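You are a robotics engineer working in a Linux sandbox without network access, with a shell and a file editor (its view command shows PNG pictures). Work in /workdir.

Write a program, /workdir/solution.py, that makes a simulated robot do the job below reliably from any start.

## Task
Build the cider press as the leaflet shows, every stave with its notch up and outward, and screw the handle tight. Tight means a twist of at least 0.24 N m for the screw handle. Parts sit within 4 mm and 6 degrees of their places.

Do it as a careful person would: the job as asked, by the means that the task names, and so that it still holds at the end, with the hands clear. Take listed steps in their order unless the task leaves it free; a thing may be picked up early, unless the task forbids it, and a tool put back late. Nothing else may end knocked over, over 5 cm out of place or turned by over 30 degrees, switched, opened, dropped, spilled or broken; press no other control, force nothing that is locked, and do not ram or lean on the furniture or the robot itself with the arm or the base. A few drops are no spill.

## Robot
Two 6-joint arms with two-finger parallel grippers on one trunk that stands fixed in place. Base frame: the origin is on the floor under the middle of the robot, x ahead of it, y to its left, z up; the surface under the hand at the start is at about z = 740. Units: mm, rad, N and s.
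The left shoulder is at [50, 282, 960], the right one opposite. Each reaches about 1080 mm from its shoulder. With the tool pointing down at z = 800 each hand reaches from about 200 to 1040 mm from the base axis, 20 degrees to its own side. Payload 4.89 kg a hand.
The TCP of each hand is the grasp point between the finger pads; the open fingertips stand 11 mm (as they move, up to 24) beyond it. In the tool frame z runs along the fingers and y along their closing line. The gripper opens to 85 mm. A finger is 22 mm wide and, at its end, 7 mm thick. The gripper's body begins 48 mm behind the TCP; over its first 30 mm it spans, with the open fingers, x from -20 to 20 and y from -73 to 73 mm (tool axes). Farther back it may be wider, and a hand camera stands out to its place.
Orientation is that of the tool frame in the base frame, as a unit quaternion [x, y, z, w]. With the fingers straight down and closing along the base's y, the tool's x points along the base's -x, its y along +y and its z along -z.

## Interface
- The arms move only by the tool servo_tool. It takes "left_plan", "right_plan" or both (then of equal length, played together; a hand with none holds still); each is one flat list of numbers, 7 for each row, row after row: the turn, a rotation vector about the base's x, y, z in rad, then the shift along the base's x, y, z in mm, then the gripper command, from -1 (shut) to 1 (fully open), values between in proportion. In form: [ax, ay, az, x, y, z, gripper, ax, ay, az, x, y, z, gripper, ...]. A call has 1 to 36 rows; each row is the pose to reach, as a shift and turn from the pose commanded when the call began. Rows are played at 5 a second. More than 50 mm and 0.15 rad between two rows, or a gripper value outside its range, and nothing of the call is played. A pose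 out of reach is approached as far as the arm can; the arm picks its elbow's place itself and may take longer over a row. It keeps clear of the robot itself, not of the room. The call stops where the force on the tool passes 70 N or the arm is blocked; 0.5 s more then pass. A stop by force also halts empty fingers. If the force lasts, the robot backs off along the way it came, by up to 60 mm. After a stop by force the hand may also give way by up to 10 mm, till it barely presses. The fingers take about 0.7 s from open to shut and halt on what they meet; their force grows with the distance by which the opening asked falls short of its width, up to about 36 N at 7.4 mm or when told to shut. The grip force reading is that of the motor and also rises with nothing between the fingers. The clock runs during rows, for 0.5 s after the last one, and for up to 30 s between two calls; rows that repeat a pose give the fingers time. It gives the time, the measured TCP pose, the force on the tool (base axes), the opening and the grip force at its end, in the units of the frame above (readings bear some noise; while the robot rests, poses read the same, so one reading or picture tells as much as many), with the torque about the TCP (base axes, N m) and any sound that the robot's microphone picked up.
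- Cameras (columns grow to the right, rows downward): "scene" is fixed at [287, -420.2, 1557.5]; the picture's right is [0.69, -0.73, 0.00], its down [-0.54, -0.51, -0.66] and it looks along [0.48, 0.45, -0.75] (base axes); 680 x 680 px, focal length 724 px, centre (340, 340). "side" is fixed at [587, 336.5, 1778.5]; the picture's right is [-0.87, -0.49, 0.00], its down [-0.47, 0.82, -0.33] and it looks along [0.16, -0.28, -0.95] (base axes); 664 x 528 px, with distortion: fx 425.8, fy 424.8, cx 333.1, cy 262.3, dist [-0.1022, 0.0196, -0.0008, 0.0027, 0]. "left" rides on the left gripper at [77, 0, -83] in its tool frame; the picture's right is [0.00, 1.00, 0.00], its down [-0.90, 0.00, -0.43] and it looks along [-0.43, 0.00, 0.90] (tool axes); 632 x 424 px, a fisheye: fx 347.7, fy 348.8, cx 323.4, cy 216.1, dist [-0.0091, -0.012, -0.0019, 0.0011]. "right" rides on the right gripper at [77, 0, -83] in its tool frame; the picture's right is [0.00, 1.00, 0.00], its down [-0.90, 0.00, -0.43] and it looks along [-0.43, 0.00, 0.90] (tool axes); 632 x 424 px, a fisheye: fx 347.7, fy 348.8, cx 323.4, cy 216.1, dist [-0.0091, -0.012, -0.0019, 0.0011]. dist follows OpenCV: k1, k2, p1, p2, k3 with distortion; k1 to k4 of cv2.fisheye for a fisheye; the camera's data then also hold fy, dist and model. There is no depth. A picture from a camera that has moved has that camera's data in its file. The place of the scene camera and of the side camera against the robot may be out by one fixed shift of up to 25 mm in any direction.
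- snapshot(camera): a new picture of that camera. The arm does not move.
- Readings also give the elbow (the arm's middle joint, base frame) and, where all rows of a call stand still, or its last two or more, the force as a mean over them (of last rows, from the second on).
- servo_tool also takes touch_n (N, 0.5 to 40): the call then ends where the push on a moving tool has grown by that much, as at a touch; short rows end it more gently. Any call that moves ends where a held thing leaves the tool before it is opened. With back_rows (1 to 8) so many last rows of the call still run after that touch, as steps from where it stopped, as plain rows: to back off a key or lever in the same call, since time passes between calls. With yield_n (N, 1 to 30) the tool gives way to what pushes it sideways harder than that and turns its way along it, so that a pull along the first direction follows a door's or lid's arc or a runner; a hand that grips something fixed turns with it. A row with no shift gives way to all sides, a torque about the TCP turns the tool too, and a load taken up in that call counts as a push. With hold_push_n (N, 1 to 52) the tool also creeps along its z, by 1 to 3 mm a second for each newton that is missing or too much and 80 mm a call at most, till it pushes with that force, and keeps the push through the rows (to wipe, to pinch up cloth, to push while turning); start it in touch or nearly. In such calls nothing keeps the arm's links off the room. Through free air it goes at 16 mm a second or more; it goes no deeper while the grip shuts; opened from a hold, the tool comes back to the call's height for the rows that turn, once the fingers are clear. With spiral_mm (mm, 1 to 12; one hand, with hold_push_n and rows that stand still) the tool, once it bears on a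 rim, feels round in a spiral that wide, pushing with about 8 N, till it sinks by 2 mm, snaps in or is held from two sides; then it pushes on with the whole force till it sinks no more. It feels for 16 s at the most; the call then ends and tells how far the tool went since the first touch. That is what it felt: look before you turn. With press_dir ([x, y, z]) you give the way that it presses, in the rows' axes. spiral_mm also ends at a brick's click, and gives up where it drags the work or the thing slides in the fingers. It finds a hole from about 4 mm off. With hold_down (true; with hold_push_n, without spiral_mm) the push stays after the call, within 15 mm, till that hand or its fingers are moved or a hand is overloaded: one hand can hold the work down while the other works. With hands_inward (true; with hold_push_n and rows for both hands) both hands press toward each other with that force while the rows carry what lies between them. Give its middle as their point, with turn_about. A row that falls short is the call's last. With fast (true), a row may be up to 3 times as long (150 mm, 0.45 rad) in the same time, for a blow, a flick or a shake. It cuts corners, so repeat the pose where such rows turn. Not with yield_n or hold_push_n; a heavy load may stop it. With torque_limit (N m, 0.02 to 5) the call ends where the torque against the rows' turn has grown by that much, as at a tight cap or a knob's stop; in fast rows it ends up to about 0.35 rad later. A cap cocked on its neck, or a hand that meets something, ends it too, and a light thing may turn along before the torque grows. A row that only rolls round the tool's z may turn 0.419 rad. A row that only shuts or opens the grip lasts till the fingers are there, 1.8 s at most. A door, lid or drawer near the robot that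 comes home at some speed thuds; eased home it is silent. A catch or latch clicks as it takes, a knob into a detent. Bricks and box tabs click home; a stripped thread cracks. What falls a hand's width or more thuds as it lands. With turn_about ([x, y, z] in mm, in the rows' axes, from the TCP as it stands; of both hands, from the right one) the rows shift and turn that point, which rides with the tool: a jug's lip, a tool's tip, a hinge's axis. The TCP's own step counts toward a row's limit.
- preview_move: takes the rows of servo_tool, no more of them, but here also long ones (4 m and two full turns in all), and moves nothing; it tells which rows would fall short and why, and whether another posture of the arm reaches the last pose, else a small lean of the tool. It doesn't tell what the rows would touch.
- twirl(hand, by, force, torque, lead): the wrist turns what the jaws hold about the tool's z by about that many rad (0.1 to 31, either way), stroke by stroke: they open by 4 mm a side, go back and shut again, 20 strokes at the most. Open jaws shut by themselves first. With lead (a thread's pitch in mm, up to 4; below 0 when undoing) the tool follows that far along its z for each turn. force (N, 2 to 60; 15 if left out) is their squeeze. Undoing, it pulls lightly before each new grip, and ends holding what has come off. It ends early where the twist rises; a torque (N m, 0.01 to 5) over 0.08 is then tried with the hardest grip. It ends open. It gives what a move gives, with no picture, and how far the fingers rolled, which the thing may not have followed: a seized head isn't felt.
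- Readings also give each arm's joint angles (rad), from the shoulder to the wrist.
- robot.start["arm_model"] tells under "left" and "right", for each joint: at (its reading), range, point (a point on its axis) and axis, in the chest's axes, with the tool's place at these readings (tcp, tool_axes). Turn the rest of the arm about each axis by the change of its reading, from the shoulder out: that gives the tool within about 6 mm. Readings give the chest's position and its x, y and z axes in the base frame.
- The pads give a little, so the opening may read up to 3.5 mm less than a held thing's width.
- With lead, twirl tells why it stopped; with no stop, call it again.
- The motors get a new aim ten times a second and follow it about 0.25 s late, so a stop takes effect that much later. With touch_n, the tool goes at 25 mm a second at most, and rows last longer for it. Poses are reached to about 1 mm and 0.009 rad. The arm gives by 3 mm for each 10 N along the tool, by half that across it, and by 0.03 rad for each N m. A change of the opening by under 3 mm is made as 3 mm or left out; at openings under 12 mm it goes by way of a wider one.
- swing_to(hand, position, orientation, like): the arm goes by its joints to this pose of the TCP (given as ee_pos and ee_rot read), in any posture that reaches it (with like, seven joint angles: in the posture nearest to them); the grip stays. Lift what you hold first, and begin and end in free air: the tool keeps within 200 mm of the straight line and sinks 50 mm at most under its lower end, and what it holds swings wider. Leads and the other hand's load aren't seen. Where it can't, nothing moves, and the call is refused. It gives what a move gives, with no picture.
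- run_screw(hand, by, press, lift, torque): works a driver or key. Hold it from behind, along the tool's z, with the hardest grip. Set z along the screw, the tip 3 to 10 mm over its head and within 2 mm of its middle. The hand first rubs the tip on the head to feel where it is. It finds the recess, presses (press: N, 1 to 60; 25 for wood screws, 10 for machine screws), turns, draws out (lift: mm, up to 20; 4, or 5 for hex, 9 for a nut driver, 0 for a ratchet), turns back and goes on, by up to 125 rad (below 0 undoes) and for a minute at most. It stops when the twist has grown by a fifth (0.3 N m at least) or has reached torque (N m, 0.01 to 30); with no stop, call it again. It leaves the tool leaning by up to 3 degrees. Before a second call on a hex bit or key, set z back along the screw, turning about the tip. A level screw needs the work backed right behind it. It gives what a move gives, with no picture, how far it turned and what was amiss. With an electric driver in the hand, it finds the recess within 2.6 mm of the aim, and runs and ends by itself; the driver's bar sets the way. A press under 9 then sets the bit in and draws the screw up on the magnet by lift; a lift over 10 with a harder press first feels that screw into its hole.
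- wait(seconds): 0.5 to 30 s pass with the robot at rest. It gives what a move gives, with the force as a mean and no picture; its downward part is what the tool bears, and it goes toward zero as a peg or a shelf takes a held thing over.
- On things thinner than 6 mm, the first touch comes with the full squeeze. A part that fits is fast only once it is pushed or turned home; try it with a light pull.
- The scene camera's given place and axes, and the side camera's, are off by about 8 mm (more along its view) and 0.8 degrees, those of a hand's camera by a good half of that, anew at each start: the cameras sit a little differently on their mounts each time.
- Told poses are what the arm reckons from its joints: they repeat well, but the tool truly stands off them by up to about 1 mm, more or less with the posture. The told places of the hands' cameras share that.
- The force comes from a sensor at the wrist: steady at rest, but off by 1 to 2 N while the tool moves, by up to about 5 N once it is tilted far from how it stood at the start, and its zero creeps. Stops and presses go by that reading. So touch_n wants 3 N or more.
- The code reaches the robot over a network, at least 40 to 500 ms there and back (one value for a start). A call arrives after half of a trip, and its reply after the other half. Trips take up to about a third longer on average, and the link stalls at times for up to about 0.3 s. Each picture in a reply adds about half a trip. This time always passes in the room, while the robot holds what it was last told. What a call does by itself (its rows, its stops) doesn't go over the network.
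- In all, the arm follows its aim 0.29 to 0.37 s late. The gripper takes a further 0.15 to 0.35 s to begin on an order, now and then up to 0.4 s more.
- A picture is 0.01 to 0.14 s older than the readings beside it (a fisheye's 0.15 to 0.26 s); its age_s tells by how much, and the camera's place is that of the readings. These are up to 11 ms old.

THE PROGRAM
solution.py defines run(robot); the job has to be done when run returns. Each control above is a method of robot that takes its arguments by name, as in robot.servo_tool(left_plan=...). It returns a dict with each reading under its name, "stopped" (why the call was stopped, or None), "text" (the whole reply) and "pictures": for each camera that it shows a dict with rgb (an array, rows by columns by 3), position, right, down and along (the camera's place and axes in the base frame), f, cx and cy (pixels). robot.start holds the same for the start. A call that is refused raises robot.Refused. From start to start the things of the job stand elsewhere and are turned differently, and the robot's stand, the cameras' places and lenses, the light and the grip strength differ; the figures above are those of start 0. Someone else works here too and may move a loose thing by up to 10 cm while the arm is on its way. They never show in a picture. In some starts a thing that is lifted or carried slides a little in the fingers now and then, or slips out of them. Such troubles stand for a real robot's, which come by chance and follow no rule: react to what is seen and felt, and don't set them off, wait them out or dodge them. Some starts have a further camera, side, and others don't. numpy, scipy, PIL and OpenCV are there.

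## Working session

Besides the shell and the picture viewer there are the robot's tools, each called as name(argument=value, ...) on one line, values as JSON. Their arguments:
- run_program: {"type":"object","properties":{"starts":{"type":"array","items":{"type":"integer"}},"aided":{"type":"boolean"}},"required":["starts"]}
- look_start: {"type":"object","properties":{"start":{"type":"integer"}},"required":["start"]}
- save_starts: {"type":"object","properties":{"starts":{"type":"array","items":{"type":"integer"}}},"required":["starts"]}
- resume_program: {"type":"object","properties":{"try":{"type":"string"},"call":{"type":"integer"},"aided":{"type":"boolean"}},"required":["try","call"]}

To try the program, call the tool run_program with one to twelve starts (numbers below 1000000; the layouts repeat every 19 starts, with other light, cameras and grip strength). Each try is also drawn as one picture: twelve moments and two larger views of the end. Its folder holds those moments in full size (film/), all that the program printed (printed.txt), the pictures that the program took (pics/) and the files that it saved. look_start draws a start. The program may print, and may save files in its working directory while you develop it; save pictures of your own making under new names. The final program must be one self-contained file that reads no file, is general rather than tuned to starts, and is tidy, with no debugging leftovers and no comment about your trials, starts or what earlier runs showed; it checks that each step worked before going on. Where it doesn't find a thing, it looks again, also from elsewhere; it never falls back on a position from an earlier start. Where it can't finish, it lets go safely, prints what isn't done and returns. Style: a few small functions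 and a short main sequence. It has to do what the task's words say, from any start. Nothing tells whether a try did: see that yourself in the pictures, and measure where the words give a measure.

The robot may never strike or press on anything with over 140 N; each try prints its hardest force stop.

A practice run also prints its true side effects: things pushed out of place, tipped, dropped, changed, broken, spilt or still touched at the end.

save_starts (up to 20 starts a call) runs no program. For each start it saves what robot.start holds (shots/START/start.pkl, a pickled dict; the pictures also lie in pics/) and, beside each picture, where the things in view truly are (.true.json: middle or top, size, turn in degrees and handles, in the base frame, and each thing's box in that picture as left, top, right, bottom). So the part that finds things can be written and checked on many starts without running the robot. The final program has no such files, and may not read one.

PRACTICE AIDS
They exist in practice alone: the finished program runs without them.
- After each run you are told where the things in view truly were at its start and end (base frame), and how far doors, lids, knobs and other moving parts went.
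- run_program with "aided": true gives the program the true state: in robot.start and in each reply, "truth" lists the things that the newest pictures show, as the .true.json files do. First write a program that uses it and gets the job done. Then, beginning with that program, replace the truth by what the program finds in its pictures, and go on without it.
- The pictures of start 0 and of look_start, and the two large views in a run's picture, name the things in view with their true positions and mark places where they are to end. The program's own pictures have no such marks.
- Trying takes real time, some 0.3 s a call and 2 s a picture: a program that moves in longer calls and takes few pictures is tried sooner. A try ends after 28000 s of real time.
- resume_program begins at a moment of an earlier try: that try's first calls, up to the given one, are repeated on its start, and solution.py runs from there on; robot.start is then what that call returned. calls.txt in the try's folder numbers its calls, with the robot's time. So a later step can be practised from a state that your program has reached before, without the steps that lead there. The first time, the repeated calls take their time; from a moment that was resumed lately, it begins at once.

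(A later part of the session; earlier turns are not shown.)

run_program(starts=[304,305,306,307,308,309,310,311,312,313,314,315])

```text
start 304: the program ran to its end; ended at 1389 s after 573 calls; force stops 0; side effects: none; picture: runs/032_start304/film.png
truly, at the start (base frame, mm): cider press pan middle [752.0, 99.0, 840.0], turned -85.0 degrees; basket stave middle [878.0, 444.0, 806.0], turned 165.0 degrees; basket stave middle [869.0, 408.0, 806.0], turned 165.0 degrees; basket stave middle [859.0, 371.0, 806.0], turned 165.0 degrees; basket stave middle [849.0, 334.0, 806.0], turned 165.0 degrees; basket stave middle [840.0, 297.0, 806.0], turned 165.0 degrees; basket stave middle [830.0, 260.0, 806.0], turned 165.0 degrees; basket stave middle [834.0, -132.0, 806.0], turned -179.0 degrees; basket stave middle [834.0, -170.0, 806.0], turned -179.0 degrees; basket stave middle [835.0, -208.0, 806.0], turned -179.0 degrees; basket stave middle [835.0, -246.0, 806.0], turned -179.0 degrees; basket stave middle [835.0, -284.0, 806.0], turned -179.0 degrees; basket stave middle [836.0, -322.0, 806.0], turned -179.0 degrees; basket hoop middle [680.0, 374.0, 750.0], turned 100.0 degrees; pressing plate middle [714.0, -131.0, 792.0], turned -87.0 degrees; pressing block middle [688.0, -355.0, 754.0], turned 21.0 degrees
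truly, at the end (base frame, mm): cider press pan middle [752.0, 99.0, 840.0], turned -85.0 degrees; basket stave middle [814.0, 135.0, 820.0], turned 35.0 degrees; basket stave middle [825.0, 106.0, 820.0], turned 5.0 degrees; basket stave middle [790.0, 155.0, 820.0], turned 65.0 degrees; basket stave middle [760.0, 161.0, 820.0], turned 95.0 degrees; basket stave middle [730.0, 150.0, 820.0], turned 125.0 degrees; basket stave middle [715.0, 66.0, 820.0], turned -146.0 degrees; basket stave middle [710.0, 126.0, 820.0], turned 155.0 degrees; basket stave middle [705.0, 95.0, 820.0], turned -175.0 degrees; basket stave middle [739.0, 45.0, 820.0], turned -116.0 degrees; basket stave middle [769.0, 40.0, 820.0], turned -85.0 degrees; basket stave middle [799.0, 50.0, 820.0], turned -55.0 degrees; basket stave middle [819.0, 74.0, 820.0], turned -26.0 degrees; basket hoop middle [764.0, 100.0, 866.0], turned 96.0 degrees; pressing plate middle [764.0, 100.0, 832.0], turned -70.0 degrees; pressing block middle [765.0, 99.0, 898.0], turned 96.0 degrees
Trying again, as the left arm was stopped: stopped in row 5 (left hand): the held thing left the tool; the commanded pose is now the measured one.
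The press is built and its handle is tight.

start 305: the program ran to its end; ended at 1149 s after 534 calls; force stops 0; side effects: none; picture: runs/032_start305/film.png
truly, at the start (base frame, mm): cider press pan middle [475.0, 180.0, 840.0], turned -80.0 degrees; basket stave middle [560.0, 532.0, 806.0], turned -177.0 degrees; basket stave middle [562.0, 494.0, 806.0], turned -177.0 degrees; basket stave middle [564.0, 456.0, 806.0], turned -177.0 degrees; basket stave middle [566.0, 418.0, 806.0], turned -177.0 degrees; basket stave middle [567.0, 380.0, 806.0], turned -177.0 degrees; basket stave middle [569.0, 342.0, 806.0], turned -177.0 degrees; basket stave middle [590.0, -53.0, 806.0], turned 179.0 degrees; basket stave middle [589.0, -91.0, 806.0], turned 179.0 degrees; basket stave middle [589.0, -129.0, 806.0], turned 179.0 degrees; basket stave middle [588.0, -167.0, 806.0], turned 179.0 degrees; basket stave middle [587.0, -205.0, 806.0], turned 179.0 degrees; basket stave middle [586.0, -243.0, 806.0], turned 179.0 degrees; basket hoop middle [391.0, 421.0, 750.0], turned 11.0 degrees; pressing plate middle [476.0, -62.0, 792.0], turned -172.0 degrees; pressing block middle [792.0, -173.0, 754.0], turned -67.0 degrees
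truly, at the end (base frame, mm): cider press pan middle [475.0, 180.0, 840.0], turned -80.0 degrees; basket stave middle [534.0, 221.0, 820.0], turned 40.0 degrees; basket stave middle [526.0, 136.0, 820.0], turned -50.0 degrees; basket stave middle [508.0, 239.0, 820.0], turned 70.0 degrees; basket stave middle [477.0, 242.0, 820.0], turned 100.0 degrees; basket stave middle [449.0, 229.0, 820.0], turned 130.0 degrees; basket stave middle [431.0, 203.0, 820.0], turned 160.0 degrees; basket stave middle [467.0, 125.0, 820.0], turned -110.0 degrees; basket stave middle [428.0, 172.0, 820.0], turned -170.0 degrees; basket stave middle [441.0, 143.0, 820.0], turned -140.0 degrees; basket stave middle [547.0, 192.0, 820.0], turned 9.0 degrees; basket stave middle [544.0, 161.0, 820.0], turned -20.0 degrees; basket stave middle [498.0, 123.0, 820.0], turned -80.0 degrees; basket hoop middle [488.0, 182.0, 866.0], turned -81.0 degrees; pressing plate middle [487.0, 182.0, 832.0], turned -161.0 degrees; pressing block middle [488.0, 182.0, 898.0], turned 99.0 degrees
The press is built and its handle is tight.

start 306: the program ran to its end; ended at 1281 s after 644 calls; force stops 0; side effects: none; picture: runs/032_start306/film.png
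truly, at the start (base frame, mm): cider press pan middle [476.0, -38.0, 840.0], turned 89.0 degrees; basket stave middle [742.0, 351.0, 806.0], turned -179.0 degrees; basket stave middle [742.0, 313.0, 806.0], turned -179.0 degrees; basket stave middle [742.0, 275.0, 806.0], turned -179.0 degrees; basket stave middle [743.0, 237.0, 806.0], turned -179.0 degrees; basket stave middle [743.0, 199.0, 806.0], turned -179.0 degrees; basket stave middle [743.0, 161.0, 806.0], turned -179.0 degrees; basket stave middle [758.0, -146.0, 806.0], turned 174.0 degrees; basket stave middle [754.0, -184.0, 806.0], turned 174.0 degrees; basket stave middle [750.0, -221.0, 806.0], turned 174.0 degrees; basket stave middle [746.0, -259.0, 806.0], turned 174.0 degrees; basket stave middle [742.0, -297.0, 806.0], turned 174.0 degrees; basket stave middle [738.0, -335.0, 806.0], turned 174.0 degrees; basket hoop middle [531.0, 242.0, 750.0], turned -146.0 degrees; pressing plate middle [453.0, -227.0, 792.0], turned -77.0 degrees; pressing block middle [562.0, -513.0, 754.0], turned -106.0 degrees
truly, at the end (base frame, mm): cider press pan middle [476.0, -38.0, 840.0], turned 89.0 degrees; basket stave middle [524.0, -38.0, 820.0], turned -1.0 degrees; basket stave middle [463.0, -98.0, 820.0], turned -91.0 degrees; basket stave middle [515.0, -69.0, 820.0], turned -31.0 degrees; basket stave middle [493.0, -91.0, 820.0], turned -61.0 degrees; basket stave middle [517.0, -8.0, 820.0], turned 29.0 degrees; basket stave middle [432.0, -89.0, 820.0], turned -121.0 degrees; basket stave middle [435.0, 15.0, 820.0], turned 119.0 degrees; basket stave middle [412.0, -6.0, 820.0], turned 149.0 degrees; basket stave middle [403.0, -37.0, 820.0], turned 179.0 degrees; basket stave middle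 [495.0, 14.0, 820.0], turned 58.0 degrees; basket stave middle [411.0, -67.0, 820.0], turned -151.0 degrees; basket stave middle [465.0, 23.0, 820.0], turned 89.0 degrees; basket hoop middle [464.0, -38.0, 866.0], turned -92.0 degrees; pressing plate middle [463.0, -38.0, 832.0], turned -34.0 degrees; pressing block middle [464.0, -38.0, 898.0], turned 87.0 degrees
Trying again, as the right arm was stopped: stopped in row 17 (right hand): the held thing left the tool; the commanded pose is now the measured one.
Trying again, as the left arm was stopped: stopped in row 26 (left hand): the held thing left the tool; the commanded pose is now the measured one.
Trying again, as the hoop is not where it was.
Trying again, as the right arm was stopped: stopped in row 33 (right hand): the held thing left the tool; the commanded pose is now the measured one.
The press is built and its handle is tight.

start 307: the program ran to its end; ended at 1187 s after 558 calls; force stops 0; side effects: none; picture: runs/032_start307/film.png
truly, at the start (base frame, mm): cider press pan middle [533.0, 58.0, 840.0], turned -108.0 degrees; basket stave middle [570.0, 434.0, 806.0], turned -164.0 degrees; basket stave middle [580.0, 398.0, 806.0], turned -164.0 degrees; basket stave middle [591.0, 361.0, 806.0], turned -164.0 degrees; basket stave middle [602.0, 325.0, 806.0], turned -164.0 degrees; basket stave middle [612.0, 288.0, 806.0], turned -164.0 degrees; basket stave middle [623.0, 252.0, 806.0], turned -164.0 degrees; basket stave middle [631.0, -144.0, 806.0], turned 175.0 degrees; basket stave middle [627.0, -182.0, 806.0], turned 175.0 degrees; basket stave middle [624.0, -220.0, 806.0], turned 175.0 degrees; basket stave middle [620.0, -258.0, 806.0], turned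 175.0 degrees; basket stave middle [617.0, -296.0, 806.0], turned 175.0 degrees; basket stave middle [613.0, -333.0, 806.0], turned 175.0 degrees; basket hoop middle [385.0, 350.0, 750.0], turned -4.0 degrees; pressing plate middle [477.0, -160.0, 792.0], turned -102.0 degrees; pressing block middle [450.0, -373.0, 754.0], turned 68.0 degrees
truly, at the end (base frame, mm): cider press pan middle [533.0, 58.0, 840.0], turned -108.0 degrees; basket stave middle [603.0, 35.0, 820.0], turned -17.0 degrees; basket stave middle [564.0, 111.0, 820.0], turned 73.0 degrees; basket stave middle [586.0, 9.0, 820.0], turned -48.0 degrees; basket stave middle [558.0, -5.0, 820.0], turned -78.0 degrees; basket stave middle [604.0, 67.0, 820.0], turned 13.0 degrees; basket stave middle [487.0, 72.0, 820.0], turned 163.0 degrees; basket stave middle [532.0, 113.0, 820.0], turned 102.0 degrees; basket stave middle [590.0, 94.0, 820.0], turned 42.0 degrees; basket stave middle [504.0, 99.0, 820.0], turned 132.0 degrees; basket stave middle [486.0, 41.0, 820.0], turned -168.0 degrees; basket stave middle [500.0, 13.0, 820.0], turned -137.0 degrees; basket stave middle [527.0, -4.0, 820.0], turned -107.0 degrees; basket hoop middle [545.0, 55.0, 866.0], turned -109.0 degrees; pressing plate middle [545.0, 53.0, 832.0], turned -90.0 degrees; pressing block middle [545.0, 53.0, 898.0], turned 74.0 degrees
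The press is built and its handle is tight.

start 308: the program ran to its end; ended at 1422 s after 683 calls; force stops 0; side effects: none; picture: runs/032_start308/film.png
truly, at the start (base frame, mm): cider press pan middle [433.0, 98.0, 840.0], turned -82.0 degrees; basket stave middle [598.0, 484.0, 806.0], turned -175.0 degrees; basket stave middle [601.0, 447.0, 806.0], turned -175.0 degrees; basket stave middle [605.0, 409.0, 806.0], turned -175.0 degrees; basket stave middle [608.0, 371.0, 806.0], turned -175.0 degrees; basket stave middle [611.0, 333.0, 806.0], turned -175.0 degrees; basket stave middle [614.0, 295.0, 806.0], turned -175.0 degrees; basket stave middle [556.0, -79.0, 806.0], turned -162.0 degrees; basket stave middle [568.0, -116.0, 806.0], turned -162.0 degrees; basket stave middle [580.0, -152.0, 806.0], turned -162.0 degrees; basket stave middle [592.0, -188.0, 806.0], turned -162.0 degrees; basket stave middle [604.0, -224.0, 806.0], turned -162.0 degrees; basket stave middle [616.0, -260.0, 806.0], turned -162.0 degrees; basket hoop middle [423.0, 406.0, 750.0], turned -17.0 degrees; pressing plate middle [446.0, -104.0, 792.0], turned -90.0 degrees; pressing block middle [408.0, -380.0, 754.0], turned -19.0 degrees
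truly, at the end (base frame, mm): cider press pan middle [433.0, 98.0, 840.0], turned -82.0 degrees; basket stave middle [493.0, 137.0, 820.0], turned 38.0 degrees; basket stave middle [483.0, 52.0, 820.0], turned -52.0 degrees; basket stave middle [468.0, 156.0, 820.0], turned 69.0 degrees; basket stave middle [408.0, 147.0, 820.0], turned 128.0 degrees; basket stave middle [389.0, 122.0, 820.0], turned 158.0 degrees; basket stave middle [502.0, 77.0, 820.0], turned -22.0 degrees; basket stave middle [386.0, 91.0, 820.0], turned -172.0 degrees; basket stave middle [505.0, 108.0, 820.0], turned 8.0 degrees; basket stave middle [398.0, 62.0, 820.0], turned -142.0 degrees; basket stave middle [454.0, 39.0, 820.0], turned -81.0 degrees; basket stave middle [437.0, 159.0, 820.0], turned 99.0 degrees; basket stave middle [423.0, 43.0, 820.0], turned -111.0 degrees; basket hoop middle [446.0, 99.0, 866.0], turned -81.0 degrees; pressing plate middle [446.0, 99.0, 832.0], turned -82.0 degrees; pressing block middle [446.0, 99.0, 898.0], turned 98.0 degrees
Trying again, as the left arm was stopped: stopped in row 6 (left hand): the held thing left the tool; the commanded pose is now the measured one.
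Trying again, as the left arm was stopped: stopped in row 5 (left hand): the held thing left the tool; the commanded pose is now the measured one.
Trying again, as the left arm was stopped: stopped in row 5 (left hand): the held thing left the tool; the commanded pose is now the measured one.
The press is built and its handle is tight.

start 309: the program ran to its end; ended at 1301 s after 565 calls; force stops 0; side effects: none; picture: runs/032_start309/film.png
truly, at the start (base frame, mm): cider press pan middle [407.0, -12.0, 840.0], turned -81.0 degrees; basket stave middle [548.0, 377.0, 806.0], turned 168.0 degrees; basket stave middle [540.0, 340.0, 806.0], turned 168.0 degrees; basket stave middle [532.0, 303.0, 806.0], turned 168.0 degrees; basket stave middle [524.0, 265.0, 806.0], turned 168.0 degrees; basket stave middle [517.0, 228.0, 806.0], turned 168.0 degrees; basket stave middle [509.0, 191.0, 806.0], turned 168.0 degrees; basket stave middle [532.0, -208.0, 806.0], turned -176.0 degrees; basket stave middle [534.0, -246.0, 806.0], turned -176.0 degrees; basket stave middle [537.0, -284.0, 806.0], turned -176.0 degrees; basket stave middle [539.0, -322.0, 806.0], turned -176.0 degrees; basket stave middle [542.0, -360.0, 806.0], turned -176.0 degrees; basket stave middle [544.0, -398.0, 806.0], turned -176.0 degrees; basket hoop middle [328.0, 255.0, 750.0], turned 36.0 degrees; pressing plate middle [410.0, -200.0, 792.0], turned -90.0 degrees; pressing block middle [429.0, -409.0, 754.0], turned 82.0 degrees
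truly, at the end (base frame, mm): cider press pan middle [407.0, -12.0, 840.0], turned -81.0 degrees; basket stave middle [467.0, 28.0, 820.0], turned 39.0 degrees; basket stave middle [458.0, -57.0, 820.0], turned -51.0 degrees; basket stave middle [442.0, 47.0, 820.0], turned 69.0 degrees; basket stave middle [410.0, 50.0, 820.0], turned 98.0 degrees; basket stave middle [382.0, 37.0, 820.0], turned 129.0 degrees; basket stave middle [429.0, -70.0, 820.0], turned -81.0 degrees; basket stave middle [360.0, -19.0, 820.0], turned -171.0 degrees; basket stave middle [373.0, -48.0, 820.0], turned -141.0 degrees; basket stave middle [398.0, -67.0, 820.0], turned -111.0 degrees; basket stave middle [364.0, 12.0, 820.0], turned 159.0 degrees; basket stave middle [480.0, 0.0, 820.0], turned 9.0 degrees; basket stave middle [477.0, -31.0, 820.0], turned -21.0 degrees; basket hoop middle [419.0, -10.0, 866.0], turned 99.0 degrees; pressing plate middle [419.0, -10.0, 832.0], turned -36.0 degrees; pressing block middle [420.0, -11.0, 898.0], turned -81.0 degrees
The press is built and its handle is tight.

start 310: the program ran to its end; ended at 1165 s after 558 calls; force stops 0; side effects: none; picture: runs/032_start310/film.png
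truly, at the start (base frame, mm): cider press pan middle [640.0, 43.0, 840.0], turned 94.0 degrees; basket stave middle [667.0, 391.0, 806.0], turned 174.0 degrees; basket stave middle [663.0, 353.0, 806.0], turned 174.0 degrees; basket stave middle [659.0, 316.0, 806.0], turned 174.0 degrees; basket stave middle [655.0, 278.0, 806.0], turned 174.0 degrees; basket stave middle [651.0, 240.0, 806.0], turned 174.0 degrees; basket stave middle [647.0, 202.0, 806.0], turned 174.0 degrees; basket stave middle [733.0, -112.0, 806.0], turned 174.0 degrees; basket stave middle [729.0, -150.0, 806.0], turned 174.0 degrees; basket stave middle [725.0, -187.0, 806.0], turned 174.0 degrees; basket stave middle [721.0, -225.0, 806.0], turned 174.0 degrees; basket stave middle [717.0, -263.0, 806.0], turned 174.0 degrees; basket stave middle [713.0, -301.0, 806.0], turned 174.0 degrees; basket hoop middle [459.0, 289.0, 750.0], turned 75.0 degrees; pressing plate middle [603.0, -207.0, 792.0], turned -87.0 degrees; pressing block middle [644.0, -427.0, 754.0], turned 143.0 degrees
truly, at the end (base frame, mm): cider press pan middle [640.0, 43.0, 840.0], turned 94.0 degrees; basket stave middle [687.0, 47.0, 820.0], turned 3.0 degrees; basket stave middle [567.0, 38.0, 820.0], turned -177.0 degrees; basket stave middle [677.0, 76.0, 820.0], turned 34.0 degrees; basket stave middle [632.0, -18.0, 820.0], turned -86.0 degrees; basket stave middle [682.0, 16.0, 820.0], turned -27.0 degrees; basket stave middle [661.0, -8.0, 820.0], turned -57.0 degrees; basket stave middle [653.0, 96.0, 820.0], turned 64.0 degrees; basket stave middle [601.0, -13.0, 820.0], turned -116.0 degrees; basket stave middle [622.0, 102.0, 820.0], turned 94.0 degrees; basket stave middle [577.0, 8.0, 820.0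], turned -146.0 degrees; basket stave middle [593.0, 92.0, 820.0], turned 124.0 degrees; basket stave middle [573.0, 68.0, 820.0], turned 155.0 degrees; basket hoop middle [627.0, 42.0, 866.0], turned 95.0 degrees; pressing plate middle [626.0, 42.0, 832.0], turned -70.0 degrees; pressing block middle [627.0, 41.0, 898.0], turned -86.0 degrees
The press is built and its handle is tight.

start 311: the program ran to its end; ended at 1117 s after 558 calls; force stops 0; side effects: none; picture: runs/032_start311/film.png
truly, at the start (base frame, mm): cider press pan middle [552.0, 94.0, 840.0], turned 112.0 degrees; basket stave middle [626.0, 528.0, 806.0], turned -173.0 degrees; basket stave middle [631.0, 490.0, 806.0], turned -173.0 degrees; basket stave middle [635.0, 452.0, 806.0], turned -173.0 degrees; basket stave middle [640.0, 415.0, 806.0], turned -173.0 degrees; basket stave middle [644.0, 377.0, 806.0], turned -173.0 degrees; basket stave middle [648.0, 339.0, 806.0], turned -173.0 degrees; basket stave middle [681.0, -131.0, 806.0], turned 169.0 degrees; basket stave middle [674.0, -168.0, 806.0], turned 169.0 degrees; basket stave middle [666.0, -206.0, 806.0], turned 169.0 degrees; basket stave middle [659.0, -243.0, 806.0], turned 169.0 degrees; basket stave middle [652.0, -280.0, 806.0], turned 169.0 degrees; basket stave middle [645.0, -318.0, 806.0], turned 169.0 degrees; basket hoop middle [465.0, 373.0, 750.0], turned -96.0 degrees; pressing plate middle [515.0, -154.0, 792.0], turned 68.0 degrees; pressing block middle [427.0, -323.0, 754.0], turned 96.0 degrees
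truly, at the end (base frame, mm): cider press pan middle [552.0, 94.0, 840.0], turned 112.0 degrees; basket stave middle [596.0, 113.0, 820.0], turned 22.0 degrees; basket stave middle [480.0, 97.0, 820.0], turned 173.0 degrees; basket stave middle [600.0, 82.0, 820.0], turned -7.0 degrees; basket stave middle [484.0, 66.0, 820.0], turned -158.0 degrees; basket stave middle [588.0, 53.0, 820.0], turned -38.0 degrees; basket stave middle [563.0, 34.0, 820.0], turned -68.0 degrees; basket stave middle [548.0, 149.0, 820.0], turned 82.0 degrees; basket stave middle [503.0, 41.0, 820.0], turned -128.0 degrees; basket stave middle [517.0, 145.0, 820.0], turned 112.0 degrees; basket stave middle [532.0, 29.0, 820.0], turned -98.0 degrees; basket stave middle [577.0, 137.0, 820.0], turned 52.0 degrees; basket stave middle [492.0, 126.0, 820.0], turned 143.0 degrees; basket hoop middle [540.0, 89.0, 866.0], turned -67.0 degrees; pressing plate middle [540.0, 89.0, 832.0], turned 83.0 degrees; pressing block middle [541.0, 89.0, 898.0], turned -67.0 degrees
The press is built and its handle is tight.

start 312: the program ran to its end; ended at 1149 s after 542 calls; force stops 0; side effects: none; picture: runs/032_start312/film.png
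truly, at the start (base frame, mm): cider press pan middle [538.0, 40.0, 840.0], turned -93.0 degrees; basket stave middle [712.0, 379.0, 806.0], turned -163.0 degrees; basket stave middle [724.0, 343.0, 806.0], turned -163.0 degrees; basket stave middle [735.0, 306.0, 806.0], turned -163.0 degrees; basket stave middle [746.0, 270.0, 806.0], turned -163.0 degrees; basket stave middle [758.0, 234.0, 806.0], turned -163.0 degrees; basket stave middle [769.0, 197.0, 806.0], turned -163.0 degrees; basket stave middle [769.0, -116.0, 806.0], turned 168.0 degrees; basket stave middle [761.0, -153.0, 806.0], turned 168.0 degrees; basket stave middle [753.0, -190.0, 806.0], turned 168.0 degrees; basket stave middle [745.0, -227.0, 806.0], turned 168.0 degrees; basket stave middle [738.0, -264.0, 806.0], turned 168.0 degrees; basket stave middle [730.0, -302.0, 806.0], turned 168.0 degrees; basket hoop middle [488.0, 315.0, 750.0], turned -107.0 degrees; pressing plate middle [620.0, -185.0, 792.0], turned -89.0 degrees; pressing block middle [612.0, -378.0, 754.0], turned -105.0 degrees
truly, at the end (base frame, mm): cider press pan middle [538.0, 40.0, 840.0], turned -93.0 degrees; basket stave middle [584.0, 90.0, 820.0], turned 57.0 degrees; basket stave middle [579.0, -14.0, 820.0], turned -63.0 degrees; basket stave middle [611.0, 36.0, 820.0], turned -3.0 degrees; basket stave middle [602.0, 7.0, 820.0], turned -33.0 degrees; basket stave middle [501.0, 72.0, 820.0], turned 146.0 degrees; basket stave middle [490.0, 43.0, 820.0], turned 177.0 degrees; basket stave middle [554.0, 100.0, 820.0], turned 87.0 degrees; basket stave middle [605.0, 67.0, 820.0], turned 27.0 degrees; basket stave middle [524.0, 94.0, 820.0], turned 117.0 degrees; basket stave middle [497.0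, 12.0, 820.0], turned -152.0 degrees; basket stave middle [518.0, -11.0, 820.0], turned -122.0 degrees; basket stave middle [548.0, -20.0, 820.0], turned -93.0 degrees; basket hoop middle [551.0, 40.0, 866.0], turned -93.0 degrees; pressing plate middle [551.0, 39.0, 832.0], turned -78.0 degrees; pressing block middle [551.0, 39.0, 898.0], turned -93.0 degrees
The press is built and its handle is tight.

start 313: the program ran to its end; ended at 1239 s after 552 calls; force stops 0; side effects: none; picture: runs/032_start313/film.png
truly, at the start (base frame, mm): cider press pan middle [829.0, 88.0, 840.0], turned 176.0 degrees; basket stave middle [917.0, 438.0, 806.0], turned 155.0 degrees; basket stave middle [901.0, 404.0, 806.0], turned 155.0 degrees; basket stave middle [885.0, 369.0, 806.0], turned 155.0 degrees; basket stave middle [869.0, 335.0, 806.0], turned 155.0 degrees; basket stave middle [853.0, 300.0, 806.0], turned 155.0 degrees; basket stave middle [838.0, 266.0, 806.0], turned 155.0 degrees; basket stave middle [830.0, -93.0, 806.0], turned -177.0 degrees; basket stave middle [831.0, -131.0, 806.0], turned -177.0 degrees; basket stave middle [833.0, -169.0, 806.0], turned -177.0 degrees; basket stave middle [835.0, -207.0, 806.0], turned -177.0 degrees; basket stave middle [837.0, -245.0, 806.0], turned -177.0 degrees; basket stave middle [839.0, -282.0, 806.0], turned -177.0 degrees; basket hoop middle [649.0, 447.0, 750.0], turned -92.0 degrees; pressing plate middle [712.0, -112.0, 792.0], turned -95.0 degrees; pressing block middle [719.0, -296.0, 754.0], turned 56.0 degrees
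truly, at the end (base frame, mm): cider press pan middle [829.0, 88.0, 840.0], turned 176.0 degrees; basket stave middle [862.0, 126.0, 820.0], turned 55.0 degrees; basket stave middle [882.0, 102.0, 820.0], turned 25.0 degrees; basket stave middle [832.0, 136.0, 820.0], turned 86.0 degrees; basket stave middle [889.0, 72.0, 820.0], turned -4.0 degrees; basket stave middle [774.0, 49.0, 820.0], turned -154.0 degrees; basket stave middle [795.0, 25.0, 820.0], turned -124.0 degrees; basket stave middle [801.0, 130.0, 820.0], turned 116.0 degrees; basket stave middle [778.0, 109.0, 820.0], turned 146.0 degrees; basket stave middle [768.0, 79.0, 820.0], turned 176.0 degrees; basket stave middle [854.0, 21.0, 820.0], turned -64.0 degrees; basket stave middle [824.0, 15.0, 820.0], turned -94.0 degrees; basket stave middle [878.0, 42.0, 820.0], turned -34.0 degrees; basket hoop middle [829.0, 76.0, 866.0], turned 176.0 degrees; pressing plate middle [828.0, 75.0, 832.0], turned -80.0 degrees; pressing block middle [827.0, 75.0, 898.0], turned -4.0 degrees
The press is built and its handle is tight.

start 314: the program ran to its end; ended at 1266 s after 570 calls; force stops 0; side effects: none; picture: runs/032_start314/film.png
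truly, at the start (base frame, mm): cider press pan middle [368.0, 135.0, 840.0], turned -85.0 degrees; basket stave middle [569.0, 483.0, 806.0], turned 174.0 degrees; basket stave middle [565.0, 445.0, 806.0], turned 174.0 degrees; basket stave middle [561.0, 407.0, 806.0], turned 174.0 degrees; basket stave middle [558.0, 369.0, 806.0], turned 174.0 degrees; basket stave middle [554.0, 332.0, 806.0], turned 174.0 degrees; basket stave middle [550.0, 294.0, 806.0], turned 174.0 degrees; basket stave middle [597.0, -71.0, 806.0], turned 161.0 degrees; basket stave middle [585.0, -107.0, 806.0], turned 161.0 degrees; basket stave middle [573.0, -143.0, 806.0], turned 161.0 degrees; basket stave middle [561.0, -179.0, 806.0], turned 161.0 degrees; basket stave middle [548.0, -215.0, 806.0], turned 161.0 degrees; basket stave middle [536.0, -251.0, 806.0], turned 161.0 degrees; basket hoop middle [373.0, 423.0, 750.0], turned -48.0 degrees; pressing plate middle [394.0, -194.0, 792.0], turned 55.0 degrees; pressing block middle [569.0, 38.0, 754.0], turned 107.0 degrees
truly, at the end (base frame, mm): cider press pan middle [368.0, 135.0, 840.0], turned -85.0 degrees; basket stave middle [430.0, 171.0, 820.0], turned 36.0 degrees; basket stave middle [441.0, 142.0, 820.0], turned 5.0 degrees; basket stave middle [406.0, 191.0, 820.0], turned 66.0 degrees; basket stave middle [375.0, 197.0, 820.0], turned 95.0 degrees; basket stave middle [346.0, 185.0, 820.0], turned 126.0 degrees; basket stave middle [326.0, 161.0, 820.0], turned 155.0 degrees; basket stave middle [332.0, 101.0, 820.0], turned -144.0 degrees; basket stave middle [356.0, 81.0, 820.0], turned -114.0 degrees; basket stave middle [387.0, 76.0, 820.0], turned -84.0 degrees; basket stave middle [321.0, 130.0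, 820.0], turned -174.0 degrees; basket stave middle [436.0, 111.0, 820.0], turned -24.0 degrees; basket stave middle [415.0, 87.0, 820.0], turned -54.0 degrees; basket hoop middle [381.0, 136.0, 866.0], turned -84.0 degrees; pressing plate middle [381.0, 135.0, 832.0], turned 157.0 degrees; pressing block middle [381.0, 137.0, 898.0], turned 96.0 degrees
Trying again, as the plate is not where it was.
The press is built and its handle is tight.

start 315: the program ran to its end; ended at 1292 s after 557 calls; force stops 0; side effects: none; picture: runs/032_start315/film.png
truly, at the start (base frame, mm): cider press pan middle [689.0, 108.0, 840.0], turned 175.0 degrees; basket stave middle [633.0, 470.0, 806.0], turned -169.0 degrees; basket stave middle [640.0, 433.0, 806.0], turned -169.0 degrees; basket stave middle [647.0, 396.0, 806.0], turned -169.0 degrees; basket stave middle [654.0, 358.0, 806.0], turned -169.0 degrees; basket stave middle [661.0, 321.0, 806.0], turned -169.0 degrees; basket stave middle [668.0, 284.0, 806.0], turned -169.0 degrees; basket stave middle [763.0, -76.0, 806.0], turned -180.0 degrees; basket stave middle [763.0, -114.0, 806.0], turned -180.0 degrees; basket stave middle [763.0, -152.0, 806.0], turned -180.0 degrees; basket stave middle [764.0, -190.0, 806.0], turned -180.0 degrees; basket stave middle [764.0, -228.0, 806.0], turned -180.0 degrees; basket stave middle [764.0, -266.0, 806.0], turned -180.0 degrees; basket hoop middle [458.0, 367.0, 750.0], turned 127.0 degrees; pressing plate middle [550.0, -115.0, 792.0], turned -91.0 degrees; pressing block middle [480.0, 110.0, 754.0], turned 18.0 degrees
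truly, at the end (base frame, mm): cider press pan middle [689.0, 108.0, 840.0], turned 175.0 degrees; basket stave middle [748.0, 90.0, 820.0], turned -6.0 degrees; basket stave middle [737.0, 61.0, 820.0], turned -35.0 degrees; basket stave middle [742.0, 121.0, 820.0], turned 24.0 degrees; basket stave middle [722.0, 145.0, 820.0], turned 54.0 degrees; basket stave middle [712.0, 41.0, 820.0], turned -65.0 degrees; basket stave middle [681.0, 35.0, 820.0], turned -96.0 degrees; basket stave middle [693.0, 156.0, 820.0], turned 84.0 degrees; basket stave middle [633.0, 70.0, 820.0], turned -156.0 degrees; basket stave middle [662.0, 151.0, 820.0], turned 115.0 degrees; basket stave middle [653.0, 46.0, 820.0], turned -125.0 degrees; basket stave middle [638.0, 130.0, 820.0], turned 145.0 degrees; basket stave middle [627.0, 101.0, 820.0], turned 176.0 degrees; basket hoop middle [687.0, 96.0, 866.0], turned -5.0 degrees; pressing plate middle [687.0, 96.0, 832.0], turned -81.0 degrees; pressing block middle [687.0, 96.0, 898.0], turned -3.0 degrees
Trying again, as the hoop is not where it was.
The press is built and its handle is tight.
```

```bash
cd /workdir && ls runs/032_start304 runs/032_start304/film; ls runs/032_start304/pics | tail -4; python3 - <<'EOF'
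import glob, numpy as np
from PIL import Image, ImageDraw
tiles=[]
for r in sorted(glob.glob('runs/032_*')):
    p=sorted(glob.glob(r+'/pics/*.png'))[-1]
    im=Image.open(p).convert('RGB').crop((126,70,506,370))
    ImageDraw.Draw(im).text((4,4),r[-3:],fill=(255,255,0))
    tiles.append(np.array(im))
Image.fromarray(np.vstack([np.hstack(tiles[i:i+4]) for i in (0,4,8)])).save('v/ends.png')
EOF
```

```text
runs/032_start304:
calls.txt
film
film.png
pics
printed.txt
solution.py

runs/032_start304/film:
00_0s.png
01_40s.png
02_77s.png
03_129s.png
04_218s.png
05_318s.png
06_485s.png
07_671s.png
08_873s.png
09_1024s.png
10_1219s.png
11_1389s.png
573_left.json
573_left.png
629_left.json
629_left.png
```

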